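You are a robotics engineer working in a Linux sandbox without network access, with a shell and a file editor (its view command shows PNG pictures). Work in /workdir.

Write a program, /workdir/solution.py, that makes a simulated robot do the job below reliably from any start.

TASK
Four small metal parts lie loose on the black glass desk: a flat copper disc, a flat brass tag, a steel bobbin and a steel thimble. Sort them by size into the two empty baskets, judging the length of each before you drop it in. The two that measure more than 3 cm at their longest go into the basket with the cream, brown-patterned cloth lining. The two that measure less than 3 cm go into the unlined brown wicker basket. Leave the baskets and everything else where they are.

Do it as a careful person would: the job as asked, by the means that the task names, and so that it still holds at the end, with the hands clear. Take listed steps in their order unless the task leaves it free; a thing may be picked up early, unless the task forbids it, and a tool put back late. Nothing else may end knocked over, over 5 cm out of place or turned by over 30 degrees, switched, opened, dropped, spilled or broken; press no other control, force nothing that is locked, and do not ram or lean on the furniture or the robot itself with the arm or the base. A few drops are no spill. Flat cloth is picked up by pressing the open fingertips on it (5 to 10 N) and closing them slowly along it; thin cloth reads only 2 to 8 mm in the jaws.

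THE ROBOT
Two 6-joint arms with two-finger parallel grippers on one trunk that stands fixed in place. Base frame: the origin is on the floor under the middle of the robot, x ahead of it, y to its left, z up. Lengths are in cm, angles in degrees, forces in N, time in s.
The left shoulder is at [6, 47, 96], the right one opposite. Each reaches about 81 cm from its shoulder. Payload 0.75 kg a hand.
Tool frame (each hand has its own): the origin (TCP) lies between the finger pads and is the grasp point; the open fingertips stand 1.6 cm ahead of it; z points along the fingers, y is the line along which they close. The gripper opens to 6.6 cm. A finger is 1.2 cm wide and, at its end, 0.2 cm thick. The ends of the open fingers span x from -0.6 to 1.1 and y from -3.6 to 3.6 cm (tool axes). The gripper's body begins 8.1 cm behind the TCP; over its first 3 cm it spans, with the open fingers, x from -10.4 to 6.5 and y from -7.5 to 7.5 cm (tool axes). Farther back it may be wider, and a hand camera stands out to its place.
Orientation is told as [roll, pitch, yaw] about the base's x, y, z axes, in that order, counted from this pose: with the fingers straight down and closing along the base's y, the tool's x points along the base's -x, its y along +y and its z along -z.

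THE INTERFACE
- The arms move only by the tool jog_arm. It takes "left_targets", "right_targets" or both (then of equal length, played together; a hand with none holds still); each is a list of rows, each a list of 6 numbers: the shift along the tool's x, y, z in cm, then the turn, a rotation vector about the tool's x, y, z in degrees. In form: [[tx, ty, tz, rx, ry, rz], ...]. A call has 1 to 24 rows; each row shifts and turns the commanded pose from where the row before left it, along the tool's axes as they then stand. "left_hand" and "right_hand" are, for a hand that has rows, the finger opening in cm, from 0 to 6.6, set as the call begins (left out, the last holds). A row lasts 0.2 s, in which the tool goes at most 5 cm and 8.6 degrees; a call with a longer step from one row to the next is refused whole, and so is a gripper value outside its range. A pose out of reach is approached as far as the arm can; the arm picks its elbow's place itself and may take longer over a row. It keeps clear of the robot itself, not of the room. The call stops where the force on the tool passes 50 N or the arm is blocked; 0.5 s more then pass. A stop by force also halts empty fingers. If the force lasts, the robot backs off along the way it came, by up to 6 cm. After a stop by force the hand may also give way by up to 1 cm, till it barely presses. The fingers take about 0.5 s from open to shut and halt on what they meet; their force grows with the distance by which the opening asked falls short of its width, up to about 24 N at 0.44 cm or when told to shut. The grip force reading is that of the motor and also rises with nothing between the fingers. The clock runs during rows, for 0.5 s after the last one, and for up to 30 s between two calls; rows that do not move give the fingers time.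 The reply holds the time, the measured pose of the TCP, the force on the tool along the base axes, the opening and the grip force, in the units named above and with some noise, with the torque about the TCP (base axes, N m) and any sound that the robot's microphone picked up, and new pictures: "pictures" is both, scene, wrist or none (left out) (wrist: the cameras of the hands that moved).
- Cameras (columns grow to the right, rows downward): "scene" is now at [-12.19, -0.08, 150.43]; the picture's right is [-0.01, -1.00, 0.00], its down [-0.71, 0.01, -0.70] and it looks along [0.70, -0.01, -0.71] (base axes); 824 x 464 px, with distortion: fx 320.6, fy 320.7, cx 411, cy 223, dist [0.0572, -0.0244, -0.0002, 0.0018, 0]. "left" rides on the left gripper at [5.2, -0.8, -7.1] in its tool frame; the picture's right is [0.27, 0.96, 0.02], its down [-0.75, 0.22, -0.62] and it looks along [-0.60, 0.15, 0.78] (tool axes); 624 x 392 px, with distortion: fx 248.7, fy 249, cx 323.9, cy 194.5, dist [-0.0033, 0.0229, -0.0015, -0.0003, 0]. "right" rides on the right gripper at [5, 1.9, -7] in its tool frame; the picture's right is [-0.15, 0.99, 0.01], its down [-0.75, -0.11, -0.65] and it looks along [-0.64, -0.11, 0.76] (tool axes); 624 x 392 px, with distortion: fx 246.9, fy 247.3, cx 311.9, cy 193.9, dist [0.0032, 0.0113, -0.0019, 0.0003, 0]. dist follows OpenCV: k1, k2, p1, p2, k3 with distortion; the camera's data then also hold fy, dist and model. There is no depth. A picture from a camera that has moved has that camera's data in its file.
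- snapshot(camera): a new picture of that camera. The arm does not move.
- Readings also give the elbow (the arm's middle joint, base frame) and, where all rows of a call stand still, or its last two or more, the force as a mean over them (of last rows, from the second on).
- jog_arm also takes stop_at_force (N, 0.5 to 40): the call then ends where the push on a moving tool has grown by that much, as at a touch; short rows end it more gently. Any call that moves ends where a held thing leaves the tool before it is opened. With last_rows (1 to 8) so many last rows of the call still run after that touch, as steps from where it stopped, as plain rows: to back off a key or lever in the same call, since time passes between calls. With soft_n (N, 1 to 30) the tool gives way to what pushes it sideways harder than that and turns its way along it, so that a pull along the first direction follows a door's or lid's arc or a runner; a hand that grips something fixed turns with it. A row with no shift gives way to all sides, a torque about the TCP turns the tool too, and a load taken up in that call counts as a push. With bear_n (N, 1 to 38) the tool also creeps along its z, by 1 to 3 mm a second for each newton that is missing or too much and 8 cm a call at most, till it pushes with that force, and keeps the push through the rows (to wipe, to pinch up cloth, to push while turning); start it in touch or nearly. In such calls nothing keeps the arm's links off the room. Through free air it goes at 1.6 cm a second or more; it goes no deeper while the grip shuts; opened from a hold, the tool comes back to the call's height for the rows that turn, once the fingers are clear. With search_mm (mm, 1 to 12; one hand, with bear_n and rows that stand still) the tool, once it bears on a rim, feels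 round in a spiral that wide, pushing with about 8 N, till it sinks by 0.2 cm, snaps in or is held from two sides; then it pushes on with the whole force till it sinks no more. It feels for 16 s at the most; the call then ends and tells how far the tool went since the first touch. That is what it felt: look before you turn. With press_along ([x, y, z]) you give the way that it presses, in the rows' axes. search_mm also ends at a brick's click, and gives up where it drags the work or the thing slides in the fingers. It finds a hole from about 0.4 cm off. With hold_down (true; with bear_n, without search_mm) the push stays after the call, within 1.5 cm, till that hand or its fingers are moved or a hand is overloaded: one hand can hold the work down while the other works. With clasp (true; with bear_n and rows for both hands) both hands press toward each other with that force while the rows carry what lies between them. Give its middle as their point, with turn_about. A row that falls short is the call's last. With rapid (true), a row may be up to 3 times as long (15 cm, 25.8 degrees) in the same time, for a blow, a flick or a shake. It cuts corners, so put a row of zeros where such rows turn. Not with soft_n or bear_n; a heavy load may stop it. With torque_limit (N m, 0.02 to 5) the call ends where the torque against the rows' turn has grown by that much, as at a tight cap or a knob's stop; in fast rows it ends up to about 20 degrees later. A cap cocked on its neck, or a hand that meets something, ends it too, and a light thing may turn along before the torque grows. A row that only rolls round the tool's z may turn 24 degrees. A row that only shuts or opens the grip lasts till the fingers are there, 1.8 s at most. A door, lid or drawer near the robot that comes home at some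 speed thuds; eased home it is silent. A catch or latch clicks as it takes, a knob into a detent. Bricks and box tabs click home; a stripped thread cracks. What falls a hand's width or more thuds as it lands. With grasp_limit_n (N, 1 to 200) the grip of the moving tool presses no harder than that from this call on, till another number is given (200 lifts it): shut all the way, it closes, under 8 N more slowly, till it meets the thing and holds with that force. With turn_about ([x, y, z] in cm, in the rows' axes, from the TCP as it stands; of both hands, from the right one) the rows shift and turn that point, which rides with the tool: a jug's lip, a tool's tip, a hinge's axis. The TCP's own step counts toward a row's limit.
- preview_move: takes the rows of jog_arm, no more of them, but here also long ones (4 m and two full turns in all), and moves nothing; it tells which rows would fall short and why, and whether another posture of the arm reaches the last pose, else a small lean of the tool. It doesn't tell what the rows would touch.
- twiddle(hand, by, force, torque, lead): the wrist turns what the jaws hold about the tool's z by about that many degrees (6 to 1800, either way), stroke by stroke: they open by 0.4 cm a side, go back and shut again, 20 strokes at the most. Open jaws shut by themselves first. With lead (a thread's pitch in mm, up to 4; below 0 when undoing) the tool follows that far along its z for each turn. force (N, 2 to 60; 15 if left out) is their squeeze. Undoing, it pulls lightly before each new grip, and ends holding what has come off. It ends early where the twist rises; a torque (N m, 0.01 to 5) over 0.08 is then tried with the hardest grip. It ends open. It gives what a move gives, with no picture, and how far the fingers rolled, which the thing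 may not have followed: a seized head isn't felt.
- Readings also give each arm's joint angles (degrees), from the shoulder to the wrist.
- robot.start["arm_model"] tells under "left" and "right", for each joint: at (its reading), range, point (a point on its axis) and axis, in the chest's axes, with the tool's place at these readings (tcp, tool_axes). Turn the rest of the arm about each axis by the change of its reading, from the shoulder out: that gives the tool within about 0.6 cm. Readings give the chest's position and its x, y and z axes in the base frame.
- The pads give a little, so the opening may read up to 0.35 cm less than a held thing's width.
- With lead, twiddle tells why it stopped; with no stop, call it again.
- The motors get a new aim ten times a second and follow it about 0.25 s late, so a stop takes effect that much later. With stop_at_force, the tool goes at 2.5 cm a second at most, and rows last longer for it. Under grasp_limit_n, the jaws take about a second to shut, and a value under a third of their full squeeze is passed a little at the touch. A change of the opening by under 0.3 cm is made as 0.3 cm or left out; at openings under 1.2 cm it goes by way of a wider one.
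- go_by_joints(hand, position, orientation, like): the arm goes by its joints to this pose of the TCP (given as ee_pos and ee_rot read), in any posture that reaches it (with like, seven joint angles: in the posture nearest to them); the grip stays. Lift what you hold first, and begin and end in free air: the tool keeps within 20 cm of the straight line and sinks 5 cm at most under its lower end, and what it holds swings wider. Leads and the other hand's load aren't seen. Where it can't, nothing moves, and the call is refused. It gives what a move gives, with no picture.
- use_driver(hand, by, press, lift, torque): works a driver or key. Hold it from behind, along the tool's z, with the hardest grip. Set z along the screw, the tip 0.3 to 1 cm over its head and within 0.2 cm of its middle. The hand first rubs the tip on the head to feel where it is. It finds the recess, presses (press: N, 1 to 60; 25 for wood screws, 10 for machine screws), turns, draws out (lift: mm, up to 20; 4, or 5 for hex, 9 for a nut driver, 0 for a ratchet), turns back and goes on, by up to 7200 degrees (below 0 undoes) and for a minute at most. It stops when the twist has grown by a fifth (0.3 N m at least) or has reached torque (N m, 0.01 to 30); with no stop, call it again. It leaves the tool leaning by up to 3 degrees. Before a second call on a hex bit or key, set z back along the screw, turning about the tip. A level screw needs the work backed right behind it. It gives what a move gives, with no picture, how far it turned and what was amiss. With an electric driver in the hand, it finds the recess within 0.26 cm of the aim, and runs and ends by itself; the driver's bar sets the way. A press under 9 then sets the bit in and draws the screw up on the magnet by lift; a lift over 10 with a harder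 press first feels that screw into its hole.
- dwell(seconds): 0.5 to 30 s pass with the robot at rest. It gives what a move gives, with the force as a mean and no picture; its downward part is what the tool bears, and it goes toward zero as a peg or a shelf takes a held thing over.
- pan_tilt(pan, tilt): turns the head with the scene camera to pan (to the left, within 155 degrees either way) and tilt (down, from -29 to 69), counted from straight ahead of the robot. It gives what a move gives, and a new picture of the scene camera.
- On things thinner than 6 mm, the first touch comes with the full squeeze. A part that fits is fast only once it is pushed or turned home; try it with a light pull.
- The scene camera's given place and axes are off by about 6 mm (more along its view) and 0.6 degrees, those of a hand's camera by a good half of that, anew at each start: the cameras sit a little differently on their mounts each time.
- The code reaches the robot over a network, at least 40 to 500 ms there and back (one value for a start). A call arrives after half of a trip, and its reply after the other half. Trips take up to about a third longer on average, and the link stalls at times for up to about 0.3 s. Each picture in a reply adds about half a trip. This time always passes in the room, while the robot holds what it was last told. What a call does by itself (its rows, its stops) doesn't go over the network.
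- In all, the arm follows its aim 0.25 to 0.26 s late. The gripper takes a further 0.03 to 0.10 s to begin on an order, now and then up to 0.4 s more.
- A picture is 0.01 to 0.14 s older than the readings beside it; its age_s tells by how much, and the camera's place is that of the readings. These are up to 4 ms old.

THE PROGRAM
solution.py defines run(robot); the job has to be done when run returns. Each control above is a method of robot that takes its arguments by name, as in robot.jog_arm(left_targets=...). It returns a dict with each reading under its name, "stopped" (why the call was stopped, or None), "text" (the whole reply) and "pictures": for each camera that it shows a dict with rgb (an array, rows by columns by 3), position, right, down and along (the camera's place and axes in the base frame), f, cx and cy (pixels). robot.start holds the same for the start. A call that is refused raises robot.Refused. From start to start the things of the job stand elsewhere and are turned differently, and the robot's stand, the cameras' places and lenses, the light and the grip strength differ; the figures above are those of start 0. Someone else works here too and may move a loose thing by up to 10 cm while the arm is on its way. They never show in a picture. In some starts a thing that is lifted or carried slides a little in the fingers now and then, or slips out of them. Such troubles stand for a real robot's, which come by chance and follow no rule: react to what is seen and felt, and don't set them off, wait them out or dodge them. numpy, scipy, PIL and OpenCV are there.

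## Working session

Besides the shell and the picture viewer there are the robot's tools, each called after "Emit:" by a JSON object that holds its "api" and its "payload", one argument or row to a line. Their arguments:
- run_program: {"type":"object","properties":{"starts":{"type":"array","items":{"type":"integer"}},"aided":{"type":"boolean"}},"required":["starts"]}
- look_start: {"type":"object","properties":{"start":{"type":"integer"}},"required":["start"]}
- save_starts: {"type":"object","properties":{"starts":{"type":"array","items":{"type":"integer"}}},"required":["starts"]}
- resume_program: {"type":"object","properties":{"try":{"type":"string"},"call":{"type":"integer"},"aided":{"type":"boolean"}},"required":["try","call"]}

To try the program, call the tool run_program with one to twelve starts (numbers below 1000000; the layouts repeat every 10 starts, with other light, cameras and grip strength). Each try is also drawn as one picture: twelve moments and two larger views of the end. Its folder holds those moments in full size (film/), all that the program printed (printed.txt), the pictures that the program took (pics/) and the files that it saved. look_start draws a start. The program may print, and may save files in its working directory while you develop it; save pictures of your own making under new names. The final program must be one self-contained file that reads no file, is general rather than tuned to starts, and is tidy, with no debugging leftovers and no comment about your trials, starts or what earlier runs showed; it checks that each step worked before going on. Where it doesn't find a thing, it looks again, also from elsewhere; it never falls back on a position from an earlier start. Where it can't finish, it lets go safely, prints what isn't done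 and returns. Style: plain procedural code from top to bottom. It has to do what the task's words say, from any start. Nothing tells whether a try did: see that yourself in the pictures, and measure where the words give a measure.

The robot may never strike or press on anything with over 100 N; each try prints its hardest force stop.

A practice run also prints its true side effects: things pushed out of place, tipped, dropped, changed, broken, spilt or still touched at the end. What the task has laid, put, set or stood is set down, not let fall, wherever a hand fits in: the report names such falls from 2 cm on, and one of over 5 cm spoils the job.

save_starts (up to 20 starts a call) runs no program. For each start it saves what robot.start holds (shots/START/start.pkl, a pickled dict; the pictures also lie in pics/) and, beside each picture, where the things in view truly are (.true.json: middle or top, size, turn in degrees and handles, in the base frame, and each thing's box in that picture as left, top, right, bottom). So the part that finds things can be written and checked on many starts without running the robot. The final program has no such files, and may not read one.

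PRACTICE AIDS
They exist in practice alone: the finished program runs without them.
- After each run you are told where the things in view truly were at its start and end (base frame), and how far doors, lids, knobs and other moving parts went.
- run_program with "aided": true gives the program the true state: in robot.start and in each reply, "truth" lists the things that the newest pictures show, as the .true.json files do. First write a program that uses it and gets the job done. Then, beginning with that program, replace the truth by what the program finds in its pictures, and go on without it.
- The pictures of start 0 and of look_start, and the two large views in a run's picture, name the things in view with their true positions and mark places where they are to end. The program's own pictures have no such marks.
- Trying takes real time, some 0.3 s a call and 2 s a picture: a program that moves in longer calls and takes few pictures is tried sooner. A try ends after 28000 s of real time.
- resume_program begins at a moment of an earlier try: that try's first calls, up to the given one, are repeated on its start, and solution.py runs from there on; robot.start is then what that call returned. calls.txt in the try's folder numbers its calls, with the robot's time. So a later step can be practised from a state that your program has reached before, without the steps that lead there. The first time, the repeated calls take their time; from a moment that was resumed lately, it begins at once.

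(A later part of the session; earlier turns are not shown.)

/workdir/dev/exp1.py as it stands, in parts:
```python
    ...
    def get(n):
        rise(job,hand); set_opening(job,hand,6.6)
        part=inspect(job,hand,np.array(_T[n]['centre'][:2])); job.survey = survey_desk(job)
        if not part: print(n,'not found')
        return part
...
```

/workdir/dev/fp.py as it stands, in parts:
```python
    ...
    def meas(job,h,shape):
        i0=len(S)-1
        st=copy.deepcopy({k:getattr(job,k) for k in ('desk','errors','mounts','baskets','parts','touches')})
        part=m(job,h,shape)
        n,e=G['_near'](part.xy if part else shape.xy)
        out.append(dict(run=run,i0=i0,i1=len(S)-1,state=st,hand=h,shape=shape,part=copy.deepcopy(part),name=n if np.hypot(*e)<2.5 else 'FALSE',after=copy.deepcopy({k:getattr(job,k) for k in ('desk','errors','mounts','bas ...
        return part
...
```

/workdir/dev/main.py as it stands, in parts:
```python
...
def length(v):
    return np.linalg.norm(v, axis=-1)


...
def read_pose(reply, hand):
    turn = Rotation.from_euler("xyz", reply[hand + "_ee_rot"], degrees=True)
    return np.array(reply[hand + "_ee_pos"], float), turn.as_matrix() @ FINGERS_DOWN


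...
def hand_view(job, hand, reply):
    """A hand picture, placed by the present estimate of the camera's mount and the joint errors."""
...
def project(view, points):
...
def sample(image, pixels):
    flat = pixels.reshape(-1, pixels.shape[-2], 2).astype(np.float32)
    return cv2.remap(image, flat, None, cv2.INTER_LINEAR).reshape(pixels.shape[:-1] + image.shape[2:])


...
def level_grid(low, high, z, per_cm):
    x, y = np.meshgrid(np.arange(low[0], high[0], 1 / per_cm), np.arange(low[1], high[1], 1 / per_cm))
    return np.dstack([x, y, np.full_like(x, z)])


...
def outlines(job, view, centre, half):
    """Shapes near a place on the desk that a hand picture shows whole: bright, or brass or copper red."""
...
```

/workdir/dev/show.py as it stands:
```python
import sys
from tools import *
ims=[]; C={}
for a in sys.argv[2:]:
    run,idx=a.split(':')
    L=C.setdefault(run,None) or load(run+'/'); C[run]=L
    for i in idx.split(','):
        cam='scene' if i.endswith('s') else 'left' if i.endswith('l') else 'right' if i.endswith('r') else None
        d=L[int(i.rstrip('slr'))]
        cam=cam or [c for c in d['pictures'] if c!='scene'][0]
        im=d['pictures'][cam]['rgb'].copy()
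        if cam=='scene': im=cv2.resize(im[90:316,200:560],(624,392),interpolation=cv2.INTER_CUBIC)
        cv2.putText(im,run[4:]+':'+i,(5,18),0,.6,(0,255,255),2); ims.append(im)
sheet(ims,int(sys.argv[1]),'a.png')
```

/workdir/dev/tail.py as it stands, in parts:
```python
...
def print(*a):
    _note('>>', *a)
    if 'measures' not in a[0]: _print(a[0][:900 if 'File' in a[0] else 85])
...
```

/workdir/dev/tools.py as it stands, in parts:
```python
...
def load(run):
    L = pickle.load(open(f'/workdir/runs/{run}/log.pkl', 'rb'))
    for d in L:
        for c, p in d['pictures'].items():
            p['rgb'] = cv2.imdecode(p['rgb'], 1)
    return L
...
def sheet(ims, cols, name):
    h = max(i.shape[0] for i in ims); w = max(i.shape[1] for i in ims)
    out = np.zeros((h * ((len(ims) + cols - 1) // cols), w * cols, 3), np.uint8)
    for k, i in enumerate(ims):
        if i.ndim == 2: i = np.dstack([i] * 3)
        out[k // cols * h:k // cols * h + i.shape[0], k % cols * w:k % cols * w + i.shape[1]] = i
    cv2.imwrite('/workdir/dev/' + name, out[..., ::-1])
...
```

View /workdir/dev/a.png

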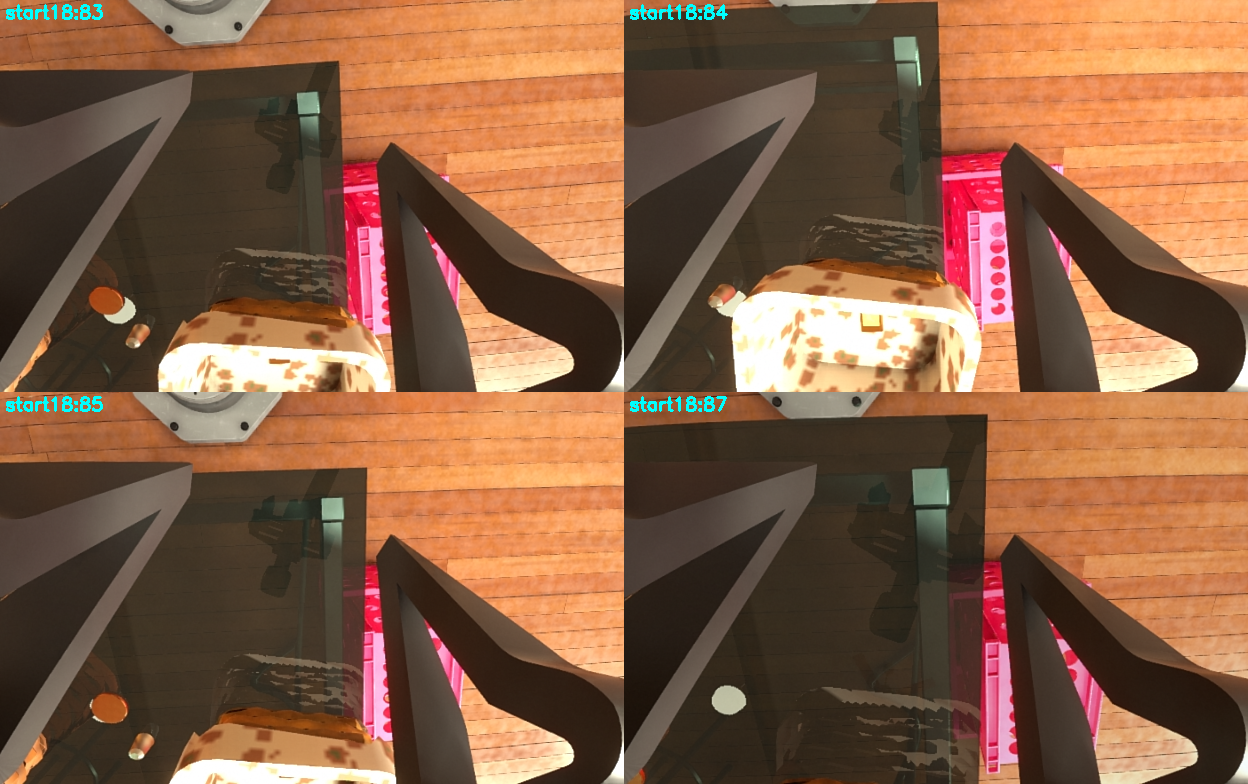

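```bash
cd /workdir && for s in 8; do echo == $s; grep -v -e '  sight' -e '   cal' -e release -e 'grasp right.*False' runs/013_start$s/notes.txt | cut -c1-170; done
```

```text
== 8
  3 head l [ 0.  -0.8] q0.93 w [-0.6 -0.2] q0.93
  9 inspect left [55.5 16.5] brass fob [-0.55 -0.25] 6.08 2.69 3 True l [-0.7 -0.7] q0.93 w [-1.4  0. ] q0.93
  9   grasp left [84. -7.  0.] True gap 1.30 price 8.12 t 0.29
  9 >> A part measures 6.1 cm, so it belongs in the lined basket.
  9   grasp left [84. -7.  0.] True gap 1.30 price 8.12 t 0.27
 17 >> Looking again: the part no longer shows where it was.
 22 head l [-0.7 -0.6] q0.93 w [-1.6  0.1] q0.82
 27 inspect left [43.25  1.75] steel bobbin [-0.56 -0.19] 2.25 2.21 0 True l [-0.6 -0.5] q0.93 w [-1.5  0.3] q0.82
 27   grasp left [87.  9. -0.] True gap 6.80 price 0.27 t 0.12
 27   grasp right [-108.   14.    0.] True gap 5.44 price 0.52 t 0.15
 36 inspect right [42.94  1.61] steel bobbin [-0.63  0.31] 2.25 2.12 0 True l [-0.7  0.1] q0.93 w [-1.6  0.7] q0.82
 36 >> A part measures 2.2 cm, so it belongs in the wicker basket.
 36   grasp right [-107.   15.    1.] True gap 5.57 price 0.40 t 0.15
 48   touch [-0.02  0.12  0.46] [ 0.  -0.6 -0.4] [-9.7, -12.5, 8.7]
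 49 PICKED 1.96 27.20
 59 PUT {'lined': 0, 'wicker': 1}
 64    TRUE MOVE locate_baskets steel bobbin [64.5, -7.0, 88.6] [68.9, -4.6, 79.6] [2.1, 2.1, 1.2] 129.00
 64 head l [-0.7  0.1] q0.93 w [-1.3  0.9] q0.93
 69 inspect left [66.5 13. ] thimble [-0.44  0.31] 2.12 2.06 2 True l [-0.7 -0.2] q0.93 w [-1.3  0.6] q0.93
 69   grasp left [-161.   42.    9.] True gap 1.56 price 6.44 t 0.39
 69 >> A part measures 2.1 cm, so it belongs in the wicker basket.
 69   grasp left [-161.   42.    9.] True gap 1.56 price 6.44 t 0.38
 76    TRUE MOVE pick_up thimble [66.0, 12.4, 79.2] [66.3, 11.9, 79.2] [2.0, 2.0, 2.1] 105.00
 77    TRUE MOVE pick_up thimble [66.3, 11.9, 79.2] [69.7, 5.3, 79.2] [2.0, 2.0, 2.1] 101.00
 77 >> Looking again: the part no longer shows where it was.
 83 head l [-0.7 -0.3] q0.93 w [-1.4  0.4] q0.92
 88 inspect left [61.    9.25] copper disc [-0.56  0.16] 3.66 3.66 3 True l [-0.6 -0.1] q0.93 w [-1.1  0.5] q0.92
 88   grasp left [-16. -25.   0.] True gap 2.21 price 4.18 t 0.22
 88 >> A part measures 3.7 cm, so it belongs in the lined basket.
 88   grasp left [-16. -25.   0.] True gap 2.21 price 4.18 t 0.20
103   touch [-0.02 -0.14  0.16] [ 0.3 -0.6  0.2] [6.0, -4.3, 12.9]
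104 PICKED 3.37 27.00
109    TRUE MOVE put_in_basket copper disc [66.8, 29.6, 88.6] [67.0, 29.7, 78.6] [3.6, 3.6, 0.3] -112.00
109    STOP put_in_basket stopped in row 5 (left hand): the held thing left the tool; the commanded pose i
109 >> Carrying was broken off: stopped in row 5 (left hand): the held thing left the tool; the commanded pose is now the measured one.
114 head l [-0.7 -0.1] q0.94 w [-1.2  0.5] q0.92
119 inspect left [70.25  6.  ] thimble [-0.55  0.33] 2.70 1.99 0 True l [-0.7 -0.1] q0.94 w [-1.1  0.5] q0.92
119   grasp left [131.  49. -20.] False gap -0.46 price 51.47 t 0.22
119 >> A part measures 2.7 cm, so it belongs in the wicker basket.
119   grasp left [131.  49. -20.] False gap -0.46 price 51.47 t 0.23
119   DRAG left [ 0.68 -0.41 -0.61] [0.73 0.33 0.6 ] [-10.65   4.87   0.  ] gap 0.57 t 0.57
138   touch [ 0.28 -0.12  0.87] [-0.7 -1.4  0.3] [-14.8, 9.6, 8.4]
139 >> Looking again: the fingers slid off the part.
145    TRUE MOVE locate_baskets thimble [69.7, 5.3, 79.2] [67.8, 5.5, 79.2] [2.0, 2.0, 2.1] 100.00
145 head l [-0.7 -0.2] q0.93 w [-1.1  0.5] q0.94
151 inspect left [55.   16.75] brass fob [-0.64  0.12] 6.00 2.56 0 True l [-0.8 -0.2] q0.93 w [-1.2  0.4] q0.94
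151   grasp left [88. -8.  0.] True gap 1.31 price 5.91 t 0.13
151 >> A part measures 6.0 cm, so it belongs in the lined basket.
151   grasp left [88. -8.  0.] True gap 1.31 price 5.91 t 0.12
165   touch [-0.02  0.06 -0.01] [ 0.1 -0.2 -0.1] [-13.9, 11.9, 4.2]
166 PICKED 2.49 27.60
172    TRUE MOVE put_in_basket brass fob [69.3, 30.7, 88.8] [70.1, 30.4, 82.9] [6.0, 2.6, 0.4] -3.00
173    STOP put_in_basket stopped in row 3 (left hand): the held thing left the tool; the commanded pose i
173 >> Carrying was broken off: stopped in row 3 (left hand): the held thing left the tool; the commanded pose is now the measured one.
179    TRUE MOVE locate_baskets brass fob [70.1, 30.4, 82.9] [70.3, 32.6, 78.7] [6.0, 2.6, 0.4] -14.00
179 head l [-0.6 -0.3] q0.94 w [-1.1  0.3] q0.94
184 inspect left [68.25  6.  ] thimble [-0.56  0.16] 2.48 1.97 0 True l [-0.6 -0.2] q0.94 w [-1.1  0.4] q0.94
184   grasp left [-72. -49.  20.] True gap 0.02 price 35.54 t 0.26
184 >> A part measures 2.5 cm, so it belongs in the wicker basket.
184   grasp left [-72. -49.  20.] True gap 0.02 price 35.54 t 0.25
184   DRAG left [ 0.65 -0.3  -0.7 ] [ 0.57 -0.41  0.71] [-8.74  4.84  0.  ] gap 0.72 t 0.61
201   touch [0.14 0.04 0.95] [-0.8  0.3  0.2] [-19.2, 15.3, 10.3]
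203 >> Looking again: the fingers slid off the part.
209 head l [-0.7 -0.2] q0.94 w [-1.1  0.4] q0.94
214 inspect left [68.25  6.  ] thimble [-0.57  0.21] 2.56 2.12 0 False l [-0.6 -0.2] q0.94 w [-1.1  0.4] q0.94
214   grasp left [-71. -49.  20.] True gap -0.03 price 36.70 t 0.25
214 >> A part measures 2.6 cm, so it belongs in the wicker basket.
214   grasp left [-71. -49.  20.] True gap -0.03 price 36.70 t 0.24
214   DRAG left [ 0.65 -0.3  -0.69] [ 0.57 -0.4   0.71] [-8.83  4.89  0.  ] gap 0.70 t 0.58
230   touch [ 0.17 -0.08  0.97] [-0.6 -0.1  0.1] [-21.7, 17.4, 7.2]
247    TRUE MOVE locate_baskets thimble [67.9, 5.4, 79.2] [58.3, 10.9, 79.2] [2.0, 2.0, 2.1] 104.00
247 head l [-0.7 -0.3] q0.93 w [-1.1  0.4] q0.94
253 inspect left [58.5 10.5] thimble [-0.54  0.06] 2.10 2.08 0 True l [-0.7 -0.4] q0.93 w [-1.2  0.3] q0.94
253   grasp left [168.  20.  -0.] True gap 2.96 price 0.53 t 0.20
253 >> A part measures 2.1 cm, so it belongs in the wicker basket.
253   grasp left [168.  20.  -0.] True gap 2.96 price 0.53 t 0.20
266   touch [-0.02  0.03  0.1 ] [ 0.1  0.1 -0.1] [-1.3, 1.5, 6.1]
267 PICKED 1.76 26.80
277   touch [ 0.14 -0.07  0.12] [ 0.1 -0.4 -0.1] [-7.5, 8.1, 6.5]
281 RELAYED [array([45.,  3.])]
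287    TRUE MOVE locate_baskets thimble [45.4, 3.2, 90.9] [45.7, 3.1, 79.2] [2.0, 2.0, 2.1] 86.00
287 head l [-0.6 -0.3] q0.94 w [-1.1  0.3] q0.94
292 inspect left [45.  3.] thimble [-0.46  0.08] 1.94 1.94 0 True l [-0.5 -0.3] q0.94 w [-1.1  0.4] q0.94
292   grasp left [93.  9. -1.] True gap 6.43 price 0.28 t 0.09
292   grasp right [-110.   19.    1.] True gap 3.31 price 0.72 t 0.20
301 inspect right [45.24  3.18] thimble [-0.42  0.28] 1.97 1.75 0 True l [-0.5 -0.1] q0.94 w [-1.1  0.5] q0.94
301 >> A part measures 2.0 cm, so it belongs in the wicker basket.
301   grasp right [-110.   18.    1.] True gap 3.29 price 0.60 t 0.18
315   touch [-0.02 -0.05  0.03] [ 0.2 -0.  -0.2] [-6.9, -8.7, 9.4]
316 PICKED 1.76 27.20
326 PUT {'lined': 2, 'wicker': 2}
331    TRUE MOVE locate_baskets thimble [63.5, -7.3, 89.8] [60.1, -9.4, 79.3] [2.0, 2.0, 2.1] -31.00
331 head l [-0.5 -0.1] q0.94 w [-1.1  0.6] q0.94
```

```bash
cd /workdir && for s in 3 13; do echo == $s; grep -v -e '  sight' -e '   cal' -e release -e 'grasp right.*False' -e ' head ' runs/013_start$s/notes.txt | grep -e thimble -e DRAG -e '>> [LC]' -e touch -e PICK -e STOP -e false -e 'not on' | cut -c1-170; done; python dev/aim2.py 013 2>&1 | tail -30 | cut -c1-200
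```

```text
== 3
 21   touch [ 0.04 -0.12  0.24] [-0.1  0.3 -0. ] [-3.1, 3.6, 7.2]
 22 PICKED 2.48 28.60
 25    STOP put_in_basket stopped in row 9 (left hand): the held thing left the tool; the commanded pose i
 25 >> Carrying was broken off: stopped in row 9 (left hand): the held thing left the tool; the commanded pose is now the measured one.
 32   false shape [54.93 30.22] 1.90 1.35 copper disc [ 7.63 -2.58]
 37 inspect left [56.2 24.2] thimble [0.14 0.24] 2.03 2.03 2 True l [0.1 0.1] q0.93 w [-0.1  0.5] q0.99
 37   DRAG left [ 0.64  0.39 -0.66] [-0.76  0.21 -0.62] [-12.54  -5.34   0.  ] gap 1.24 t 0.97
 52   touch [0.19 0.09 1.08] [ 0.5  0.1 -0.8] [2.0, -1.9, 6.3]
 71    TRUE MOVE locate_baskets thimble [66.4, 18.6, 80.0] [53.2, 13.4, 80.0] [2.0, 2.0, 2.3] 118.00
 77 inspect left [54.  13.5] thimble [0.03 0.21] 2.08 1.94 3 True l [-0.1  0.1] q0.93 w [-0.2  0.5] q0.99
 91   touch [0.   0.02 0.11] [-0.3 -0.   0. ] [-6.6, 5.6, 7.2]
 92 PICKED 1.77 29.40
103   touch [0.01 0.02 0.49] [ 0.2 -0.1  0.1] [-18.3, 22.4, 9.8]
113    TRUE MOVE locate_baskets thimble [41.1, 0.7, 92.3] [42.1, -0.3, 80.0] [2.0, 2.0, 2.3] 99.00
118 inspect left [42.  0.] thimble [0.02 0.12] 2.00 2.00 0 True l [-0.   0.2] q0.93 w [-0.2  0.5] q0.99
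126 inspect right [42.12 -0.18] thimble [-0.1   0.32] 2.21 2.12 0 True l [-0.1  0.4] q0.93 w [-0.3  0.6] q0.99
140   touch [-0.02  0.05  0.35] [-0.1  0.4  0.1] [11.3, 12.3, 14.0]
141 PICKED 1.77 29.10
156    TRUE MOVE locate_baskets thimble [59.2, -20.0, 86.8] [58.7, -20.6, 80.4] [2.0, 2.0, 2.3] 81.00
175   touch [ 0.01 -0.    0.02] [ 0.2 -0.3  0. ] [6.2, -5.2, 11.6]
176 PICKED 1.94 29.00
187   touch [0.05 0.05 0.04] [-0.2  0.1  0.1] [-2.4, 2.9, 6.8]
224   touch [-0.04 -0.05  0.08] [-0.2  0.4 -0.3] [-8.7, -11.6, 10.4]
225 PICKED 1.90 28.90
260   touch [0.07 0.06 0.05] [ 0.1 -0.2  0.1] [0.3, -0.9, 13.5]
261 PICKED 3.43 29.20
278    TRUE MOVE inspect thimble [58.7, -20.6, 80.4] [58.6, -20.9, 80.4] [2.0, 2.0, 2.3] 87.00
286   DRAG left [ 0.34 -0.1  -0.93] [-0.26 -0.97  0.  ] [-6.24  0.02  0.  ] gap 3.05 t 0.40
302   touch [ 0.17 -0.09  0.24] [-0.3  0.9 -0. ] [2.1, -2.1, 7.9]
336   touch [-0.07  0.05  0.03] [-0.1 -0.  -0.1] [-10.8, 10.4, 6.4]
337 PICKED 2.48 29.30
== 13
 24   touch [ 0.08 -0.11  0.41] [ 0.9 -0.7 -0. ] [10.5, -8.0, 16.3]
 25 PICKED 2.50 23.00
 59   touch [ 0.18 -0.16  0.06] [ 0.2  0.3 -0.3] [-2.0, 0.9, 12.9]
 60 PICKED 1.96 22.90
 72   touch [-0.09  0.05  0.05] [ 0.2 -0.   0. ] [-6.9, 9.5, 7.9]
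108   touch [-0.01 -0.01  0.28] [-0.1  0.1 -0.2] [-3.7, -3.8, 12.3]
109 PICKED 1.92 22.80
144   touch [ 0.02 -0.01  0.02] [ 0.2 -0.1  0. ] [0.4, -1.2, 14.0]
145 PICKED 3.40 22.90
171   false shape [ 91.55 -51.79] 5.27 3.10 steel bobbin [ 31.15 -33.59]
185 inspect left [66.5  19.25] thimble [0.02 0.12] 2.12 2.00 0 True l [-0.3  0.1] q0.96 w [-0.   0.7] q1.00
185   DRAG left [ 0.65  0.4  -0.64] [-0.75  0.23 -0.62] [-12.42  -5.22   0.  ] gap 1.16 t 0.58
202   touch [0.34 0.04 0.93] [ 1.7 -0.4 -0.5] [19.8, -16.0, 6.6]
221    TRUE MOVE locate_baskets thimble [66.4, 18.6, 80.0] [53.2, 13.9, 80.0] [2.0, 2.0, 2.3] 118.00
227 inspect left [54.  13.5] thimble [0.   0.14] 2.12 2.00 0 True l [-0.3  0.1] q0.96 w [0.  0.8] q1.00
239   touch [-0.13  0.21  0.11] [ 0.7 -0.7  0.4] [-21.7, 14.7, 7.2]
240 PICKED 1.76 23.60
252   touch [ 0.   -0.14  0.02] [ 0.1 -0.1 -0. ] [6.0, -8.4, 10.1]
262    TRUE MOVE locate_baskets thimble [42.4, 0.0, 92.4] [42.1, -0.2, 80.0] [2.0, 2.0, 2.3] 81.00
267 inspect left [42.  0.] thimble [0.05 0.11] 2.01 1.96 0 True l [-0.2  0. ] q0.96 w [-0.   0.7] q1.00
275 inspect right [42.15 -0.09] thimble [-0.04  0.17] 2.12 2.00 0 True l [-0.3  0. ] q0.96 w [-0.1  0.7] q1.00
288   touch [0.03 0.04 0.07] [-0.2  0.2 -0.2] [4.1, 6.1, 8.4]
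289 PICKED 1.78 22.70
304    TRUE MOVE locate_baskets thimble [60.3, -20.1, 87.1] [59.2, -23.0, 80.4] [2.0, 2.0, 2.3] -25.00
    337 set_opening [ 0.2 -0.6  0.8] ['stops so far: 2, the hardest at 51 N']
    339 inspect [ 0.1 -0.3 -0.2] ['stops so far: 2, the hardest at 51 N']
    340 inspect/measure [ 0.1  0.  -0.3] ['stops so far: 2, the hardest at 51 N']
    341 inspect/measure [ 0.  -0.2  0.9] ['stops so far: 2, the hardest at 51 N']
    342 inspect/measure [0.  0.1 1. ] ['stops so far: 2, the hardest at 51 N']
    343 inspect/measure [-0.5  0.2 -0.5] ['stops so far: 2, the hardest at 51 N']
    344 drag_clear/rise [ 0.2 -0.1  1.4] ['stops so far: 2, the hardest at 51 N']
    345 drag_clear/rise [ 0.1 -0.1  1.4] ['stops so far: 2, the hardest at 51 N']
    346 drag_clear [-0.  -0.2  1. ] ['stops so far: 2, the hardest at 51 N']
    347 drag_clear/set_opening [-0.  -0.2  1. ] ['stops so far: 2, the hardest at 51 N']
    348 drag_clear [ 0.  -0.2  0.7] ['stops so far: 2, the hardest at 51 N']
    349 drag_clear [-0.1  0.1 -0.2] ['stops so far: 2, the hardest at 51 N']
    350 drag_clear [-0.3  0.3 -0.7] ['stops so far: 2, the hardest at 51 N']
    351 drag_clear/touch_down [-0.   0.2  0.3] ['stops so far: 2, the hardest at 51 N']
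    352 drag_clear/touch_down [-0.1  0.1  0.1] ['stops so far: 2, the hardest at 51 N']
    353 drag_clear/touch_down [-0.2 -0.  -0.1] ['stops so far: 2, the hardest at 51 N']
    354 drag_clear/touch_down [-0.2 -0.  -0.4] ['stops so far: 2, the hardest at 51 N']
    355 park/rise [ 0.3 -0.2  1.2] ['stops so far: 2, the hardest at 51 N']
    356 park/rise [ 0.2 -0.1  1.2] ['stops so far: 2, the hardest at 51 N']
    357 park [ 0.4 -0.3  0.9] ['stops so far: 2, the hardest at 51 N']
    358 set_opening [ 0.4 -0.3  0.9] ['stops so far: 2, the hardest at 51 N']
    360 inspect [ 0.2 -0.3 -0.1] ['stops so far: 2, the hardest at 51 N']
    361 park [ 0.2 -0.5  0.9] ['stops so far: 2, the hardest at 51 N']
013_start18  [0.8 2.6 3. ] [1.1 2.4 2.8] [ -47.9  -20.6    0.    30.2  -73.6   22.  -147.5] [ 57.4  66.    0.  125.   26.4 108.3 160.3]
    25 put_in_basket [5.4 8.3 0.3] ['heard: thud', 'stopped in row 9 (left hand): the held thing left the tool; the commanded pose is now the measured one']
013_start3  [0.9 2.6 2.9] [1.4 2.4 2.9] [ -49.1  -26.9    0.    30.7  -54.1   41.7 -153.5] [ 54.7  66.    0.  106.7  26.4 118.3 162.6]
013_start6  [0.5 2.5 3.1] [0.9 2.7 3.3] [ -54.5  -20.5    0.    30.5  -27.6   25.  -153.6] [ 48.3  59.4   0.  137.4  25.  121.7 159.1]
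    109 put_in_basket [-0.1  0.1 -0.3] ['stopped in row 5 (left hand): the held thing left the tool; the commanded pose is now the measured one']
    173 put_in_basket [-0.4  0.1 -1.1] ['stopped in row 3 (left hand): the held thing left the tool; the commanded pose is now the measured one']
013_start8  [0.8 2.7 3.2] [1.3 2.5 2.8] [ -47.9  -24.2    0.    30.1  -56.4    8.8 -167.4] [ 52.8  68.    0.  108.6  26.7 106.8 158. ]
```

```bash
cd /workdir/dev && cat tools.py; echo ------; cat fp2.py; echo -----; cat fp.py; ls ../runs | tr '\n' ' '; du -sh ../runs
```

```text
import pickle, cv2, numpy as np, glob, json
from scipy.spatial.transform import Rotation as Rot
def load(run):
    L = pickle.load(open(f'/workdir/runs/{run}/log.pkl', 'rb'))
    for d in L:
        for c, p in d['pictures'].items():
            p['rgb'] = cv2.imdecode(p['rgb'], 1)
    return L
def K(p): return np.array([[p['f'], 0, p['cx']], [0, p['fy'], p['cy']], [0, 0, 1.]])
def proj(p, X):
    A = np.array([p['right'], p['down'], p['along']]); c = (np.atleast_2d(X) - p['position']) @ A.T
    return cv2.projectPoints(c.astype(float), np.zeros(3), np.zeros(3), K(p), np.array(p['dist'], float))[0][:, 0]
def sheet(ims, cols, name):
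    h = max(i.shape[0] for i in ims); w = max(i.shape[1] for i in ims)
    out = np.zeros((h * ((len(ims) + cols - 1) // cols), w * cols, 3), np.uint8)
    for k, i in enumerate(ims):
        if i.ndim == 2: i = np.dstack([i] * 3)
        out[k // cols * h:k // cols * h + i.shape[0], k % cols * w:k % cols * w + i.shape[1]] = i
    cv2.imwrite('/workdir/dev/' + name, out[..., ::-1])
def rect(p, c, z, half, S):
    g = np.arange(-half, half, 1 / S) + .5 / S
    X = np.stack(np.broadcast_arrays(c[0] - g[:, None], c[1] - g[None], z), -1)
    u = proj(p, X.reshape(-1, 3)).reshape(len(g), len(g), 2).astype(np.float32)
    return cv2.remap(p['rgb'], u, None, cv2.INTER_CUBIC)
def with_truth(L):
    T = {}
    for d in L:
        if d['pictures']: T.update({t['name']: t for t in d.get('truth', [])})
        d['T'] = dict(T)
    return L
------
import pickle,glob
from main import *
np.set_printoptions(precision=2, suppress=True, linewidth=220)
rows=[]
for f in sorted(glob.glob('/workdir/runs/*/meas.pkl')):
    for m in pickle.load(open(f,'rb')):
        part=m['part']
        if not part:
            if m['name']!='FALSE': print('missed',m['run'],m['i0'],m['name'])
            continue
        job=SimpleNamespace(**m['after'])
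        pl,d=sighted_places(job,part,job.errors,job.desk)
        hs=np.arange(-4,10,.1); sp=[np.sqrt(np.var(sighted_places(job,part,job.errors,job.desk+h)[0],0).sum()) for h in hs]
        rows.append('%-12s %s %3d n%d spread %.2f max %.2f h %.1f sp %.2f head %d first %d w %s l %s'%(m['name'],m['run'],m['i1'],len(pl),np.sqrt(np.var(pl,0).sum()),length(pl-pl.mean(0)).max(),hs[np.argmin(sp)]+part.middle,min(sp),bool(part.from_head),not any(p.hand==m['hand'] for p in m['state']['parts']),np.array([s.width for s in part.shapes]),np.array([s.length for s in part.shapes])))
print('\n'.join(sorted(rows)))
-----
import sys,copy
from tools import *
np.set_printoptions(precision=2, suppress=True, linewidth=220)
def replay(run):
    L=load(run); G={'__name__':'x'}; exec(open(f'/workdir/runs/{run}/solution.py').read(),G); G['_REPLAY']=True; G['_print']=lambda *a:0
    S=[None]; out=[]
    class R:
        Refused=type('Refused',(Exception,),{}); start=L[0]
        def __getattr__(s,n):
            def f(**kw):
                S.append(0); assert L[len(S)-1]['call']==n; return L[len(S)-1]
            return f
    m=G['measure']
    def meas(job,h,shape):
        i0=len(S)-1
        st=copy.deepcopy({k:getattr(job,k) for k in ('desk','errors','mounts','baskets','parts','touches')})
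        part=m(job,h,shape)
        n,e=G['_near'](part.xy if part else shape.xy)
        out.append(dict(run=run,i0=i0,i1=len(S)-1,state=st,hand=h,shape=shape,part=copy.deepcopy(part),name=n if np.hypot(*e)<2.5 else 'FALSE',after=copy.deepcopy({k:getattr(job,k) for k in ('desk','errors','mounts','baskets')})))
        return part
    G['measure']=meas
    G['run'](R()); print(run,len(S),len(L)); pickle.dump(out,open(f'/workdir/runs/{run}/meas.pkl','wb'))
for r in sys.argv[1:]: replay(r)
002_start0 003_start11 004_start0 004_start3 004_start7 005_start20 005_start21 005_start22 005_start23 005_start24 005_start25 005_start26 005_start27 005_start28 005_start29 006_start30 006_start31 006_start32 006_start33 006_start34 006_start35 006_start36 006_start37 006_start38 006_start39 006_start46 006_start6 007_start0 008_start1 008_start2 008_start20 008_start3 008_start4 008_start5 008_start6 008_start7 008_start8 008_start9 009_start2 009_start3 009_start6 009_start7 009_start8 010_start13 010_start3 011_start13 011_start3 012_start13 012_start23 012_start3 012_start33 013_start13 013_start18 013_start3 013_start6 013_start8 3.3G	../runs
```

```bash
cd /workdir/dev && ls ../runs/013_start18 ../runs/008_start1 ../runs/006_start31; (timeout 560 python fp.py 013_start18 013_start3 013_start6 > fpa.txt 2>&1 &  timeout 560 python fp.py 013_start8 013_start13 > fpb.txt 2>&1; wait); cat fpa.txt fpb.txt
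```

```text
../runs/006_start31:
calls.txt
film
film.png
log.pkl
pics
printed.txt
solution.py

../runs/008_start1:
calls.txt
film
film.png
log.pkl
notes.txt
pics
printed.txt
solution.py
states.pkl

../runs/013_start18:
calls.txt
film
film.png
log.pkl
notes.txt
pics
printed.txt
solution.py
013_start18 362 362
013_start3 354 354
013_start6 180 180
013_start8 332 332
013_start13 307 307
```

```bash
cd /workdir/dev && cat > col.py <<'EOF'
import pickle,glob
from main import *
import tools
np.set_printoptions(precision=2, suppress=True, linewidth=220)
rows=[]; ims={}
for f in sorted(glob.glob('/workdir/runs/*/meas.pkl')):
    L=None
    for m in pickle.load(open(f,'rb')):
        part=m['part']
        if not part: continue
        if L is None: L=tools.load(m['run'])
        job=SimpleNamespace(**m['after'])
        cols=[]; crop=None
        for i in range(m['i0'],m['i1']+1):
            if m['hand'] not in L[i]['pictures']: continue
            v=hand_view(job,m['hand'],L[i])
            sh=[s for s in outlines(job,v,part.xy,7.0) if length(s.xy-part.xy)<1.5]
            if not sh: continue
            s=sh[0]; c=s.border.mean(0)
            pts=c+(s.border-c)*np.array([.2,.4,.55,.7,.8])[:,None,None]
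            px=sample(v.rgb,project(v,pts)).reshape(-1,3)
            out=sample(v.rgb,project(v,c+(s.border-c)*np.array([1.6,2.0])[:,None,None])).reshape(-1,3)
            fill=cv2.contourArea(s.border[:,:2].astype(np.float32))/s.length/s.width
            cols.append(np.r_[np.median(px,0),np.median((px[:,1]+5)/(px[:,0]+5)),np.median((out[:,1]+5)/(out[:,0]+5)),fill])
            crop=sample(v.rgb,project(v,level_grid(s.xy-2.5,s.xy+2.5,job.desk+.6,16)))[:80,:80].astype(np.uint8)
        if not cols: continue
        cols=np.array(cols)
        rows.append((m['name'],m['run'],m['i1'],np.median(cols,0),cols[:,3].min(),cols[:,3].max()))
        ims.setdefault(m['name'],[]).append(crop)
pickle.dump(rows,open('col.pkl','wb'))
for n in sorted(ims):
    r=[x for x in rows if x[0]==n]; A=np.array([x[3] for x in r])
    print(n,len(r),'G/R',A[:,3].min().round(2),A[:,3].max().round(2),'single',min(x[4] for x in r).round(2),max(x[5] for x in r).round(2),'ground',A[:,4].min().round(2),A[:,4].max().round(2),'fill',A[:,5].min().round(2),A[:,5].max().round(2))
for x in rows:
    if x[0]=='FALSE': print(x)
tools.sheet(ims['FALSE']+ims['steel bobbin']+ims['thimble'],16,'a.png')
EOF
python col.py
```

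```text
FALSE 14 G/R 0.99 1.23 single 0.98 1.23 ground 0.82 0.91 fill 0.74 0.91
brass fob 18 G/R 0.64 0.99 single 0.62 1.05 ground 0.74 0.97 fill 0.9 0.95
copper disc 12 G/R 0.37 0.48 single 0.37 0.51 ground 0.75 0.82 fill 0.78 0.79
steel bobbin 24 G/R 0.72 0.94 single 0.71 0.95 ground 0.76 0.91 fill 0.78 0.79
thimble 40 G/R 0.64 0.94 single 0.62 0.95 ground 0.74 0.96 fill 0.78 0.81
('FALSE', '009_start3', 349, array([69.27, 68.24, 59.96,  0.99,  0.89,  0.86], dtype=float32), np.float32(0.9854573), np.float32(0.998065))
('FALSE', '009_start3', 374, array([66.28, 65.58, 57.3 ,  1.  ,  0.9 ,  0.86], dtype=float32), np.float32(0.9863051), np.float32(1.0112028))
('FALSE', '009_start3', 400, array([66.5 , 66.29, 57.95,  0.99,  0.88,  0.88], dtype=float32), np.float32(0.9846154), np.float32(0.9991272))
('FALSE', '009_start3', 426, array([61.38, 62.4 , 54.61,  1.01,  0.89,  0.87], dtype=float32), np.float32(0.9870879), np.float32(1.0569476))
('FALSE', '009_start8', 293, array([60.37, 62.95, 48.52,  1.04,  0.91,  0.88], dtype=float32), np.float32(1.0295902), np.float32(1.0672195))
('FALSE', '009_start8', 310, array([56.37, 58.74, 45.01,  1.05,  0.89,  0.87], dtype=float32), np.float32(1.0267373), np.float32(1.1049902))
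('FALSE', '009_start8', 338, array([60.28, 62.31, 47.71,  1.04,  0.9 ,  0.89], dtype=float32), np.float32(1.0291674), np.float32(1.0443871))
('FALSE', '009_start8', 365, array([61.92, 65.05, 50.93,  1.05,  0.89,  0.88], dtype=float32), np.float32(1.0409975), np.float32(1.0575836))
('FALSE', '013_start18', 87, array([133.95, 164.59, 138.53,   1.23,   0.82,   0.91], dtype=float32), np.float32(1.1876669), np.float32(1.2287372))
('FALSE', '013_start18', 226, array([140.44, 169.53, 142.31,   1.22,   0.82,   0.9 ], dtype=float32), np.float32(1.1870829), np.float32(1.2283903))
('FALSE', '013_start18', 261, array([131.15, 158.43, 132.66,   1.22,   0.83,   0.89], dtype=float32), np.float32(1.1904117), np.float32(1.2265795))
('FALSE', '013_start18', 297, array([131.18, 160.16, 134.88,   1.22,   0.84,   0.89], dtype=float32), np.float32(1.188935), np.float32(1.2275035))
('FALSE', '013_start18', 322, array([129.84, 157.17, 131.88,   1.22,   0.83,   0.9 ], dtype=float32), np.float32(1.1903508), np.float32(1.2280858))
('FALSE', '013_start18', 343, array([105.24, 122.42, 101.88,   1.16,   0.88,   0.74], dtype=float32), np.float32(1.142356), np.float32(1.1990154))
```

View /workdir/dev/a.png

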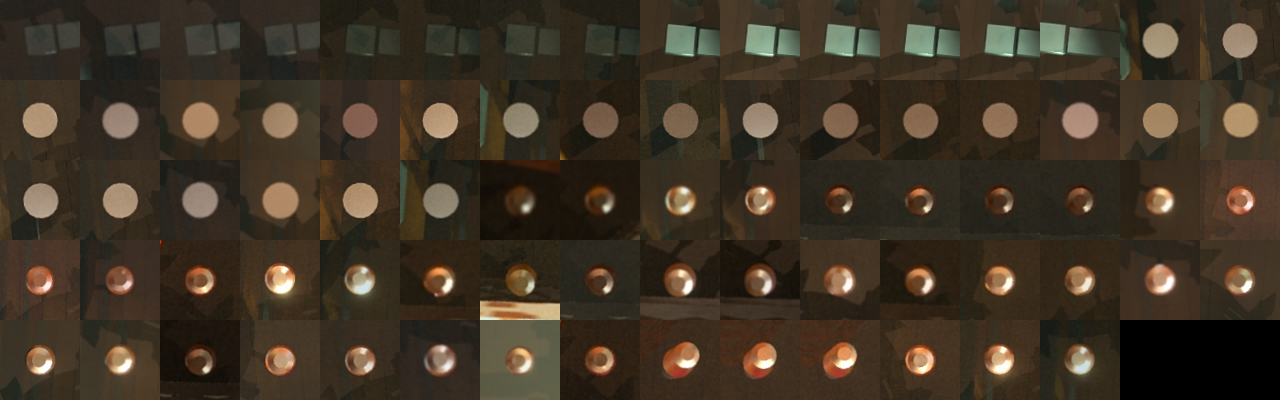

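```bash
cd /workdir/dev && cat > drg.py <<'EOF'
import pickle,sys,glob,numpy as np
from main import *
np.set_printoptions(precision=1, suppress=True, linewidth=220)
for f in sorted(glob.glob(f'/workdir/runs/{sys.argv[1]}*/log.pkl')):
    L=pickle.load(open(f,'rb')); on=False
    for i,d in enumerate(L):
        if d['tag']=='drag_clear' and L[i-1]['tag']=='drag_clear/touch_down':
            on=True; h='left' if 'left_targets' in d['kw'] else 'right'; p0=np.array(L[i-1][h+'_ee_pos']); cum=np.zeros(3); n=0
            print(f.split('/')[-2],i,p0,L[i-1][h+'_force'])
        if d['tag']!='drag_clear': on=False
        if on:
            R=read_pose(L[i-1],h)[1]; cum+=R@np.array(d['kw'][h+'_targets'])[:,:3].sum(0); n+=1
            if n<6 or n%4==0: print('    cmd',cum,'moved',np.array(d[h+'_ee_pos'])-p0,'F',np.array(d[h+'_force']),'|%.0f|'%length(np.array(d[h+'_force'])))
EOF
python drg.py 013
```

```text
013_start13 203 [65.9 18.9 82. ] [19.8, -16.0, 6.6]
    cmd [-0.9 -0.4 -0. ] moved [-0.6  0.  -0. ] F [ 24.  -17.7   6.9] |31|
    cmd [-2.  -1.2 -0.1] moved [-1.6 -0.6 -0. ] F [ 22.2 -17.1   6. ] |29|
    cmd [-3.1 -1.6 -0.1] moved [-2.8 -1.2 -0. ] F [ 21.9 -17.1   6.8] |29|
    cmd [-3.9 -1.9 -0.1] moved [-3.5 -1.6 -0. ] F [ 20.8 -16.    6.5] |27|
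    cmd [-4.9 -2.2 -0.1] moved [-4.5 -2.  -0. ] F [ 18.3 -14.9   6.2] |24|
    cmd [-7.7 -3.1 -0.2] moved [-7.3 -2.9 -0. ] F [ 18.7 -16.1   6.5] |26|
    cmd [-11.2  -4.6  -0.3] moved [-10.8  -4.4  -0.1] F [ 13.5 -11.5   7.2] |19|
013_start18 250 [40.6 31.2 79.6] [0.8, -0.5, 13.2]
    cmd [ 0.6 -0.8  0. ] moved [ 0. -0. -0.] F [-21.2  14.   20.4] |33|
    cmd [ 1.7 -2.3  0. ] moved [ 0.4 -0.4 -0. ] F [ 9.3 -6.3  3.8] |12|
013_start18 286 [40.6 31.1 79.6] [-7.5, 2.4, 19.7]
    cmd [ 0.6 -0.8  0. ] moved [ 0. -0. -0.] F [-26.5  16.9  26.2] |41|
    cmd [ 1.7 -2.3 -0. ] moved [-0.2 -0.   0. ] F [-3.  -1.4  7.8] |8|
013_start3 53 [65.8 19.  82.2] [2.0, -1.9, 6.3]
    cmd [-0.9 -0.4 -0. ] moved [-0.5 -0.1 -0. ] F [ 25.8 -19.3   5.4] |33|
    cmd [-2.2 -1.  -0. ] moved [-1.6 -0.7 -0. ] F [14.8 -8.1  5. ] |18|
    cmd [-3.2 -1.4 -0.1] moved [-2.8 -1.3 -0.1] F [ 23.8 -16.9   5.1] |30|
    cmd [-4.1 -1.5 -0.1] moved [-3.5 -1.5 -0.1] F [ 21.  -15.8   5.8] |27|
    cmd [-5.1 -2.  -0.1] moved [-4.5 -1.9 -0. ] F [ 21.6 -15.1   5.5] |27|
    cmd [-7.7 -3.  -0.2] moved [-7.3 -2.9 -0.1] F [ 18.3 -15.3   6.1] |25|
    cmd [-11.4  -4.4  -0.3] moved [-10.8  -4.5  -0.1] F [ 15.6 -13.8   4.5] |21|
013_start3 303 [57.1 10.4 80.8] [2.1, -2.1, 7.9]
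    cmd [-0.9  0.  -0. ] moved [-0.3  0.1 -0. ] F [ 22.8 -15.2   8.4] |29|
    cmd [-2.4 -0.  -0.1] moved [-1.6  0.1 -0. ] F [ 20.  -14.7   8.7] |26|
    cmd [-3.4 -0.2 -0.1] moved [-2.5  0.1 -0. ] F [ 19.6 -13.9   8.9] |26|
    cmd [-4.5 -0.2 -0.1] moved [-3.7  0.  -0. ] F [ 18.8 -12.4  10.5] |25|
    cmd [-5.3 -0.2 -0.2] moved [-4.5  0.1 -0. ] F [ 18.8 -12.9   8.7] |24|
013_start8 139 [68.9  5.3 82.3] [-14.8, 9.6, 8.4]
    cmd [-0.9  0.4 -0. ] moved [-0.8  0.6 -0.7] F [ 21.2 -14.1   3.1] |26|
013_start8 202 [66.8  5.7 82. ] [-19.2, 15.3, 10.3]
    cmd [-0.9  0.5 -0. ] moved [-0.7  0.3 -0.1] F [ 18.3 -14.6   4.9] |24|
    cmd [-2.   1.2 -0.1] moved [-2.2  1.2 -2.1] F [ 23.8 -17.2  -3.6] |30|
013_start8 231 [66.9  5.5 82. ] [-21.7, 17.4, 7.2]
    cmd [-0.8  0.4 -0. ] moved [-0.5  0.3 -0.2] F [ 22.7 -17.6   2.8] |29|
    cmd [-1.9  1.  -0. ] moved [-1.6  0.9 -0.2] F [ 21.6 -15.7   2.8] |27|
    cmd [-2.8  1.4 -0.1] moved [-2.4  1.4 -0.2] F [ 19.6 -15.1   2.5] |25|
    cmd [-3.7  1.8 -0.1] moved [-3.4  1.8 -0.3] F [ 17.8 -14.7   1. ] |23|
    cmd [-4.5  2.2 -0.1] moved [-4.3  2.1 -0.2] F [ 14.6 -13.8   1.8] |20|
    cmd [-6.9  3.7 -0.2] moved [-6.7  3.6 -0.4] F [ 11.3 -11.3  -0.3] |16|
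```

```bash
cd /workdir/dev && cat > slips.py <<'EOF'
import pickle,sys,glob,numpy as np
np.set_printoptions(precision=1, suppress=True, linewidth=220)
P=('thimble', 'steel bobbin', 'copper disc', 'brass fob')
for f in sorted(glob.glob(f'/workdir/runs/{sys.argv[1]}*/log.pkl')):
    L=pickle.load(open(f,'rb'))
    for i,d in enumerate(L):
        if d.get('stopped') and 'held thing' in d['stopped']:
            h='left' if 'left hand' in d['stopped'] else 'right'
            j=i-1
            while L[j][h+'_finger_force']>10 and j>0: j-=1
            w=L[j+1][h+'_gripper_width']
            name='copper disc' if w>3 else 'brass fob' if w>2.2 else 'steel bobbin' if w>1.88 else 'thimble'
            after=[t for e in L[i+1:] if e['pictures'] for t in e.get('truth',[]) if t['name']==name][:1]
            print(f.split('/')[-2],i,name,'dt %.1f..%.1f'%(L[i-1]['time_s']-L[j+1]['time_s'],d['time_s']-L[j+1]['time_s']),'grip',np.array(L[j+1][h+'_ee_pos']),'at',np.array(d[h+'_ee_pos']),'->',[(t['centre'],t['size']) for t in after])
EOF
python slips.py 0
```

```text
004_start3 19 copper disc dt 4.1..6.3 grip [47.6 31.7 80.4] at [61.6 30.7 82.3] -> [([61.0, 31.0, 79.3], [3.6, 3.6, 0.3])]
004_start3 36 brass fob dt 2.1..5.1 grip [45.1  8.6 80.5] at [59.8 31.2 95.5] -> [([61.9, 34.1, 79.4], [6.0, 2.6, 0.4])]
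008_start3 213 brass fob dt 2.9..4.9 grip [45.2  8.9 80.5] at [45.2  9.2 93.8] -> [([64.0, 32.2, 96.6], [6.0, 2.6, 0.4])]
008_start5 86 brass fob dt 13.1..18.1 grip [52.7 26.9 79. ] at [69.5 30.9 94.1] -> [([74.1, 30.0, 78.1], [6.0, 2.6, 0.4])]
008_start6 192 copper disc dt 13.1..15.4 grip [41.1 73.2 80.2] at [63.5 71.3 83.8] -> [([64.1, 71.5, 79.2], [3.6, 3.6, 0.3])]
008_start9 65 copper disc dt 11.3..14.2 grip [36.   3.6 80. ] at [58.6 23.4 89.5] -> [([58.0, 23.5, 78.8], [3.6, 3.6, 0.3])]
008_start9 203 thimble dt 2.8..5.0 grip [41.  -1.4 79.7] at [40.4 -1.8 94.5] -> [([36.2, -6.3, 79.0], [1.8, 1.8, 2.3])]
009_start7 26 brass fob dt 8.7..10.1 grip [43.3  3.3 80.3] at [60.2 32.4 94.5] -> [([60.4, 32.0, 79.1], [6.0, 2.6, 0.4])]
009_start8 28 brass fob dt 5.9..8.7 grip [55.5 15.7 79.7] at [58.4 23.6 95.3] -> [([57.9, 23.1, 78.3], [6.0, 2.6, 0.4])]
009_start8 212 copper disc dt 6.8..12.4 grip [61.2  8.8 80. ] at [63.5 26.  96.8] -> [([65.1, 25.9, 78.6], [3.6, 3.6, 0.3])]Traceback (most recent call last):
  File "/workdir/dev/slips.py", line 10, in <module>
    while L[j][h+'_finger_force']>10 and j>0: j-=1
          ~~~~^^^^^^^^^^^^^^^^^^^
KeyError: 'left_finger_force'
```

```bash
cd /workdir/dev && sed -i "s/L\[j\]\[h+'_finger_force'\]>10/L[j].get(h+'_finger_force',0)>10/" slips.py && python slips.py 01; cat ../runs/013_start3/notes.txt | sed -n '/^ 22/,/^ 31/p' | cut -c1-200; python show.py 3 013_start3:30s,31,32
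```

```text
 22     cal brass fob [0.03 0.39] desk 0.03 [-0.1 -0.  -0.   1.6  0.6 -1.3]
 22 PICKED 2.48 28.60
 22   release left tipz 1.55 lean 7.51 roll -104.92 gap 2.95 t 0.98
 25    STOP put_in_basket stopped in row 9 (left hand): the held thing left the tool; the commanded pose i
 25 >> Carrying was broken off: stopped in row 9 (left hand): the held thing left the tool; the commanded pose is now the measured one.
 28    TRUE MOVE locate_baskets brass fob [44.8, 8.9, 79.0] [58.6, 12.5, 79.0] [6.0, 2.6, 0.4] 49.00
 28 head l [0.3 0.4] q0.93 w [0.  0.6] q0.99
 31   sight MISS h 18.21Traceback (most recent call last):
  File "/workdir/dev/slips.py", line 14, in <module>
    print(f.split('/')[-2],i,name,'dt %.1f..%.1f'%(L[i-1]['time_s']-L[j+1]['time_s'],d['time_s']-L[j+1]['time_s']),'grip',np.array(L[j+1][h+'_ee_pos']),'at',np.array(d[h+'_ee_pos']),'->',[(t['centre'],t['size']) for t in after])
                                                   ~~~~~~^^^^^^^^^^
KeyError: 'time_s'
Traceback (most recent call last):
  File "/workdir/dev/show.py", line 11, in <module>
    im=d['pictures'][cam]['rgb'].copy()
       ~~~~~~~~~~~~~^^^^^
KeyError: 'scene'
```

```bash
cd /workdir/dev && cat > t2.py <<'EOF'
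import pickle,sys,glob,numpy as np
for f in sorted(glob.glob(f'/workdir/runs/0*/log.pkl')):
    L=pickle.load(open(f,'rb'))
    for i,d in enumerate(L):
        if 'time_s' not in d or 'left_finger_force' not in d or 'right_finger_force' not in d:
            print(f,i,d['call'],d['tag'],list(d.keys()),repr(d['text'][:1500]))
EOF
python t2.py
```

```text
Traceback (most recent call last):
  File "/workdir/dev/t2.py", line 6, in <module>
    print(f,i,d['call'],d['tag'],list(d.keys()),repr(d['text'][:1500]))
              ~^^^^^^^^
KeyError: 'call'
```

```bash
cd /workdir/dev && sed -i "s/d\['call'\],d\['tag'\]/d.get('call'),d.get('tag')/; s/d\['text'\]\[:1500\]/d.get('text','')[:500]/" t2.py && python t2.py | cut -c1-700 | tail
```

```text
/workdir/runs/012_start23/log.pkl 16 snapshot  ['stopped', 'text', 'taken', 'truth', 'pictures', 'call', 'kw', 'tag'] 'taken'
/workdir/runs/012_start23/log.pkl 32 snapshot  ['stopped', 'text', 'taken', 'truth', 'pictures', 'call', 'kw', 'tag'] 'taken'
/workdir/runs/012_start23/log.pkl 45 snapshot  ['stopped', 'text', 'taken', 'truth', 'pictures', 'call', 'kw', 'tag'] 'taken'
/workdir/runs/012_start23/log.pkl 60 snapshot  ['stopped', 'text', 'taken', 'truth', 'pictures', 'call', 'kw', 'tag'] 'taken'
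/workdir/runs/012_start3/log.pkl 16 snapshot  ['stopped', 'text', 'taken', 'truth', 'pictures', 'call', 'kw', 'tag'] 'taken'
/workdir/runs/012_start3/log.pkl 33 snapshot  ['stopped', 'text', 'taken', 'truth', 'pictures', 'call', 'kw', 'tag'] 'taken'
/workdir/runs/012_start33/log.pkl 16 snapshot  ['stopped', 'text', 'taken', 'truth', 'pictures', 'call', 'kw', 'tag'] 'taken'
/workdir/runs/012_start33/log.pkl 31 snapshot  ['stopped', 'text', 'taken', 'truth', 'pictures', 'call', 'kw', 'tag'] 'taken'
/workdir/runs/012_start33/log.pkl 54 snapshot  ['stopped', 'text', 'taken', 'truth', 'pictures', 'call', 'kw', 'tag'] 'taken'
/workdir/runs/012_start33/log.pkl 71 snapshot  ['stopped', 'text', 'taken', 'truth', 'pictures', 'call', 'kw', 'tag'] 'taken'
```

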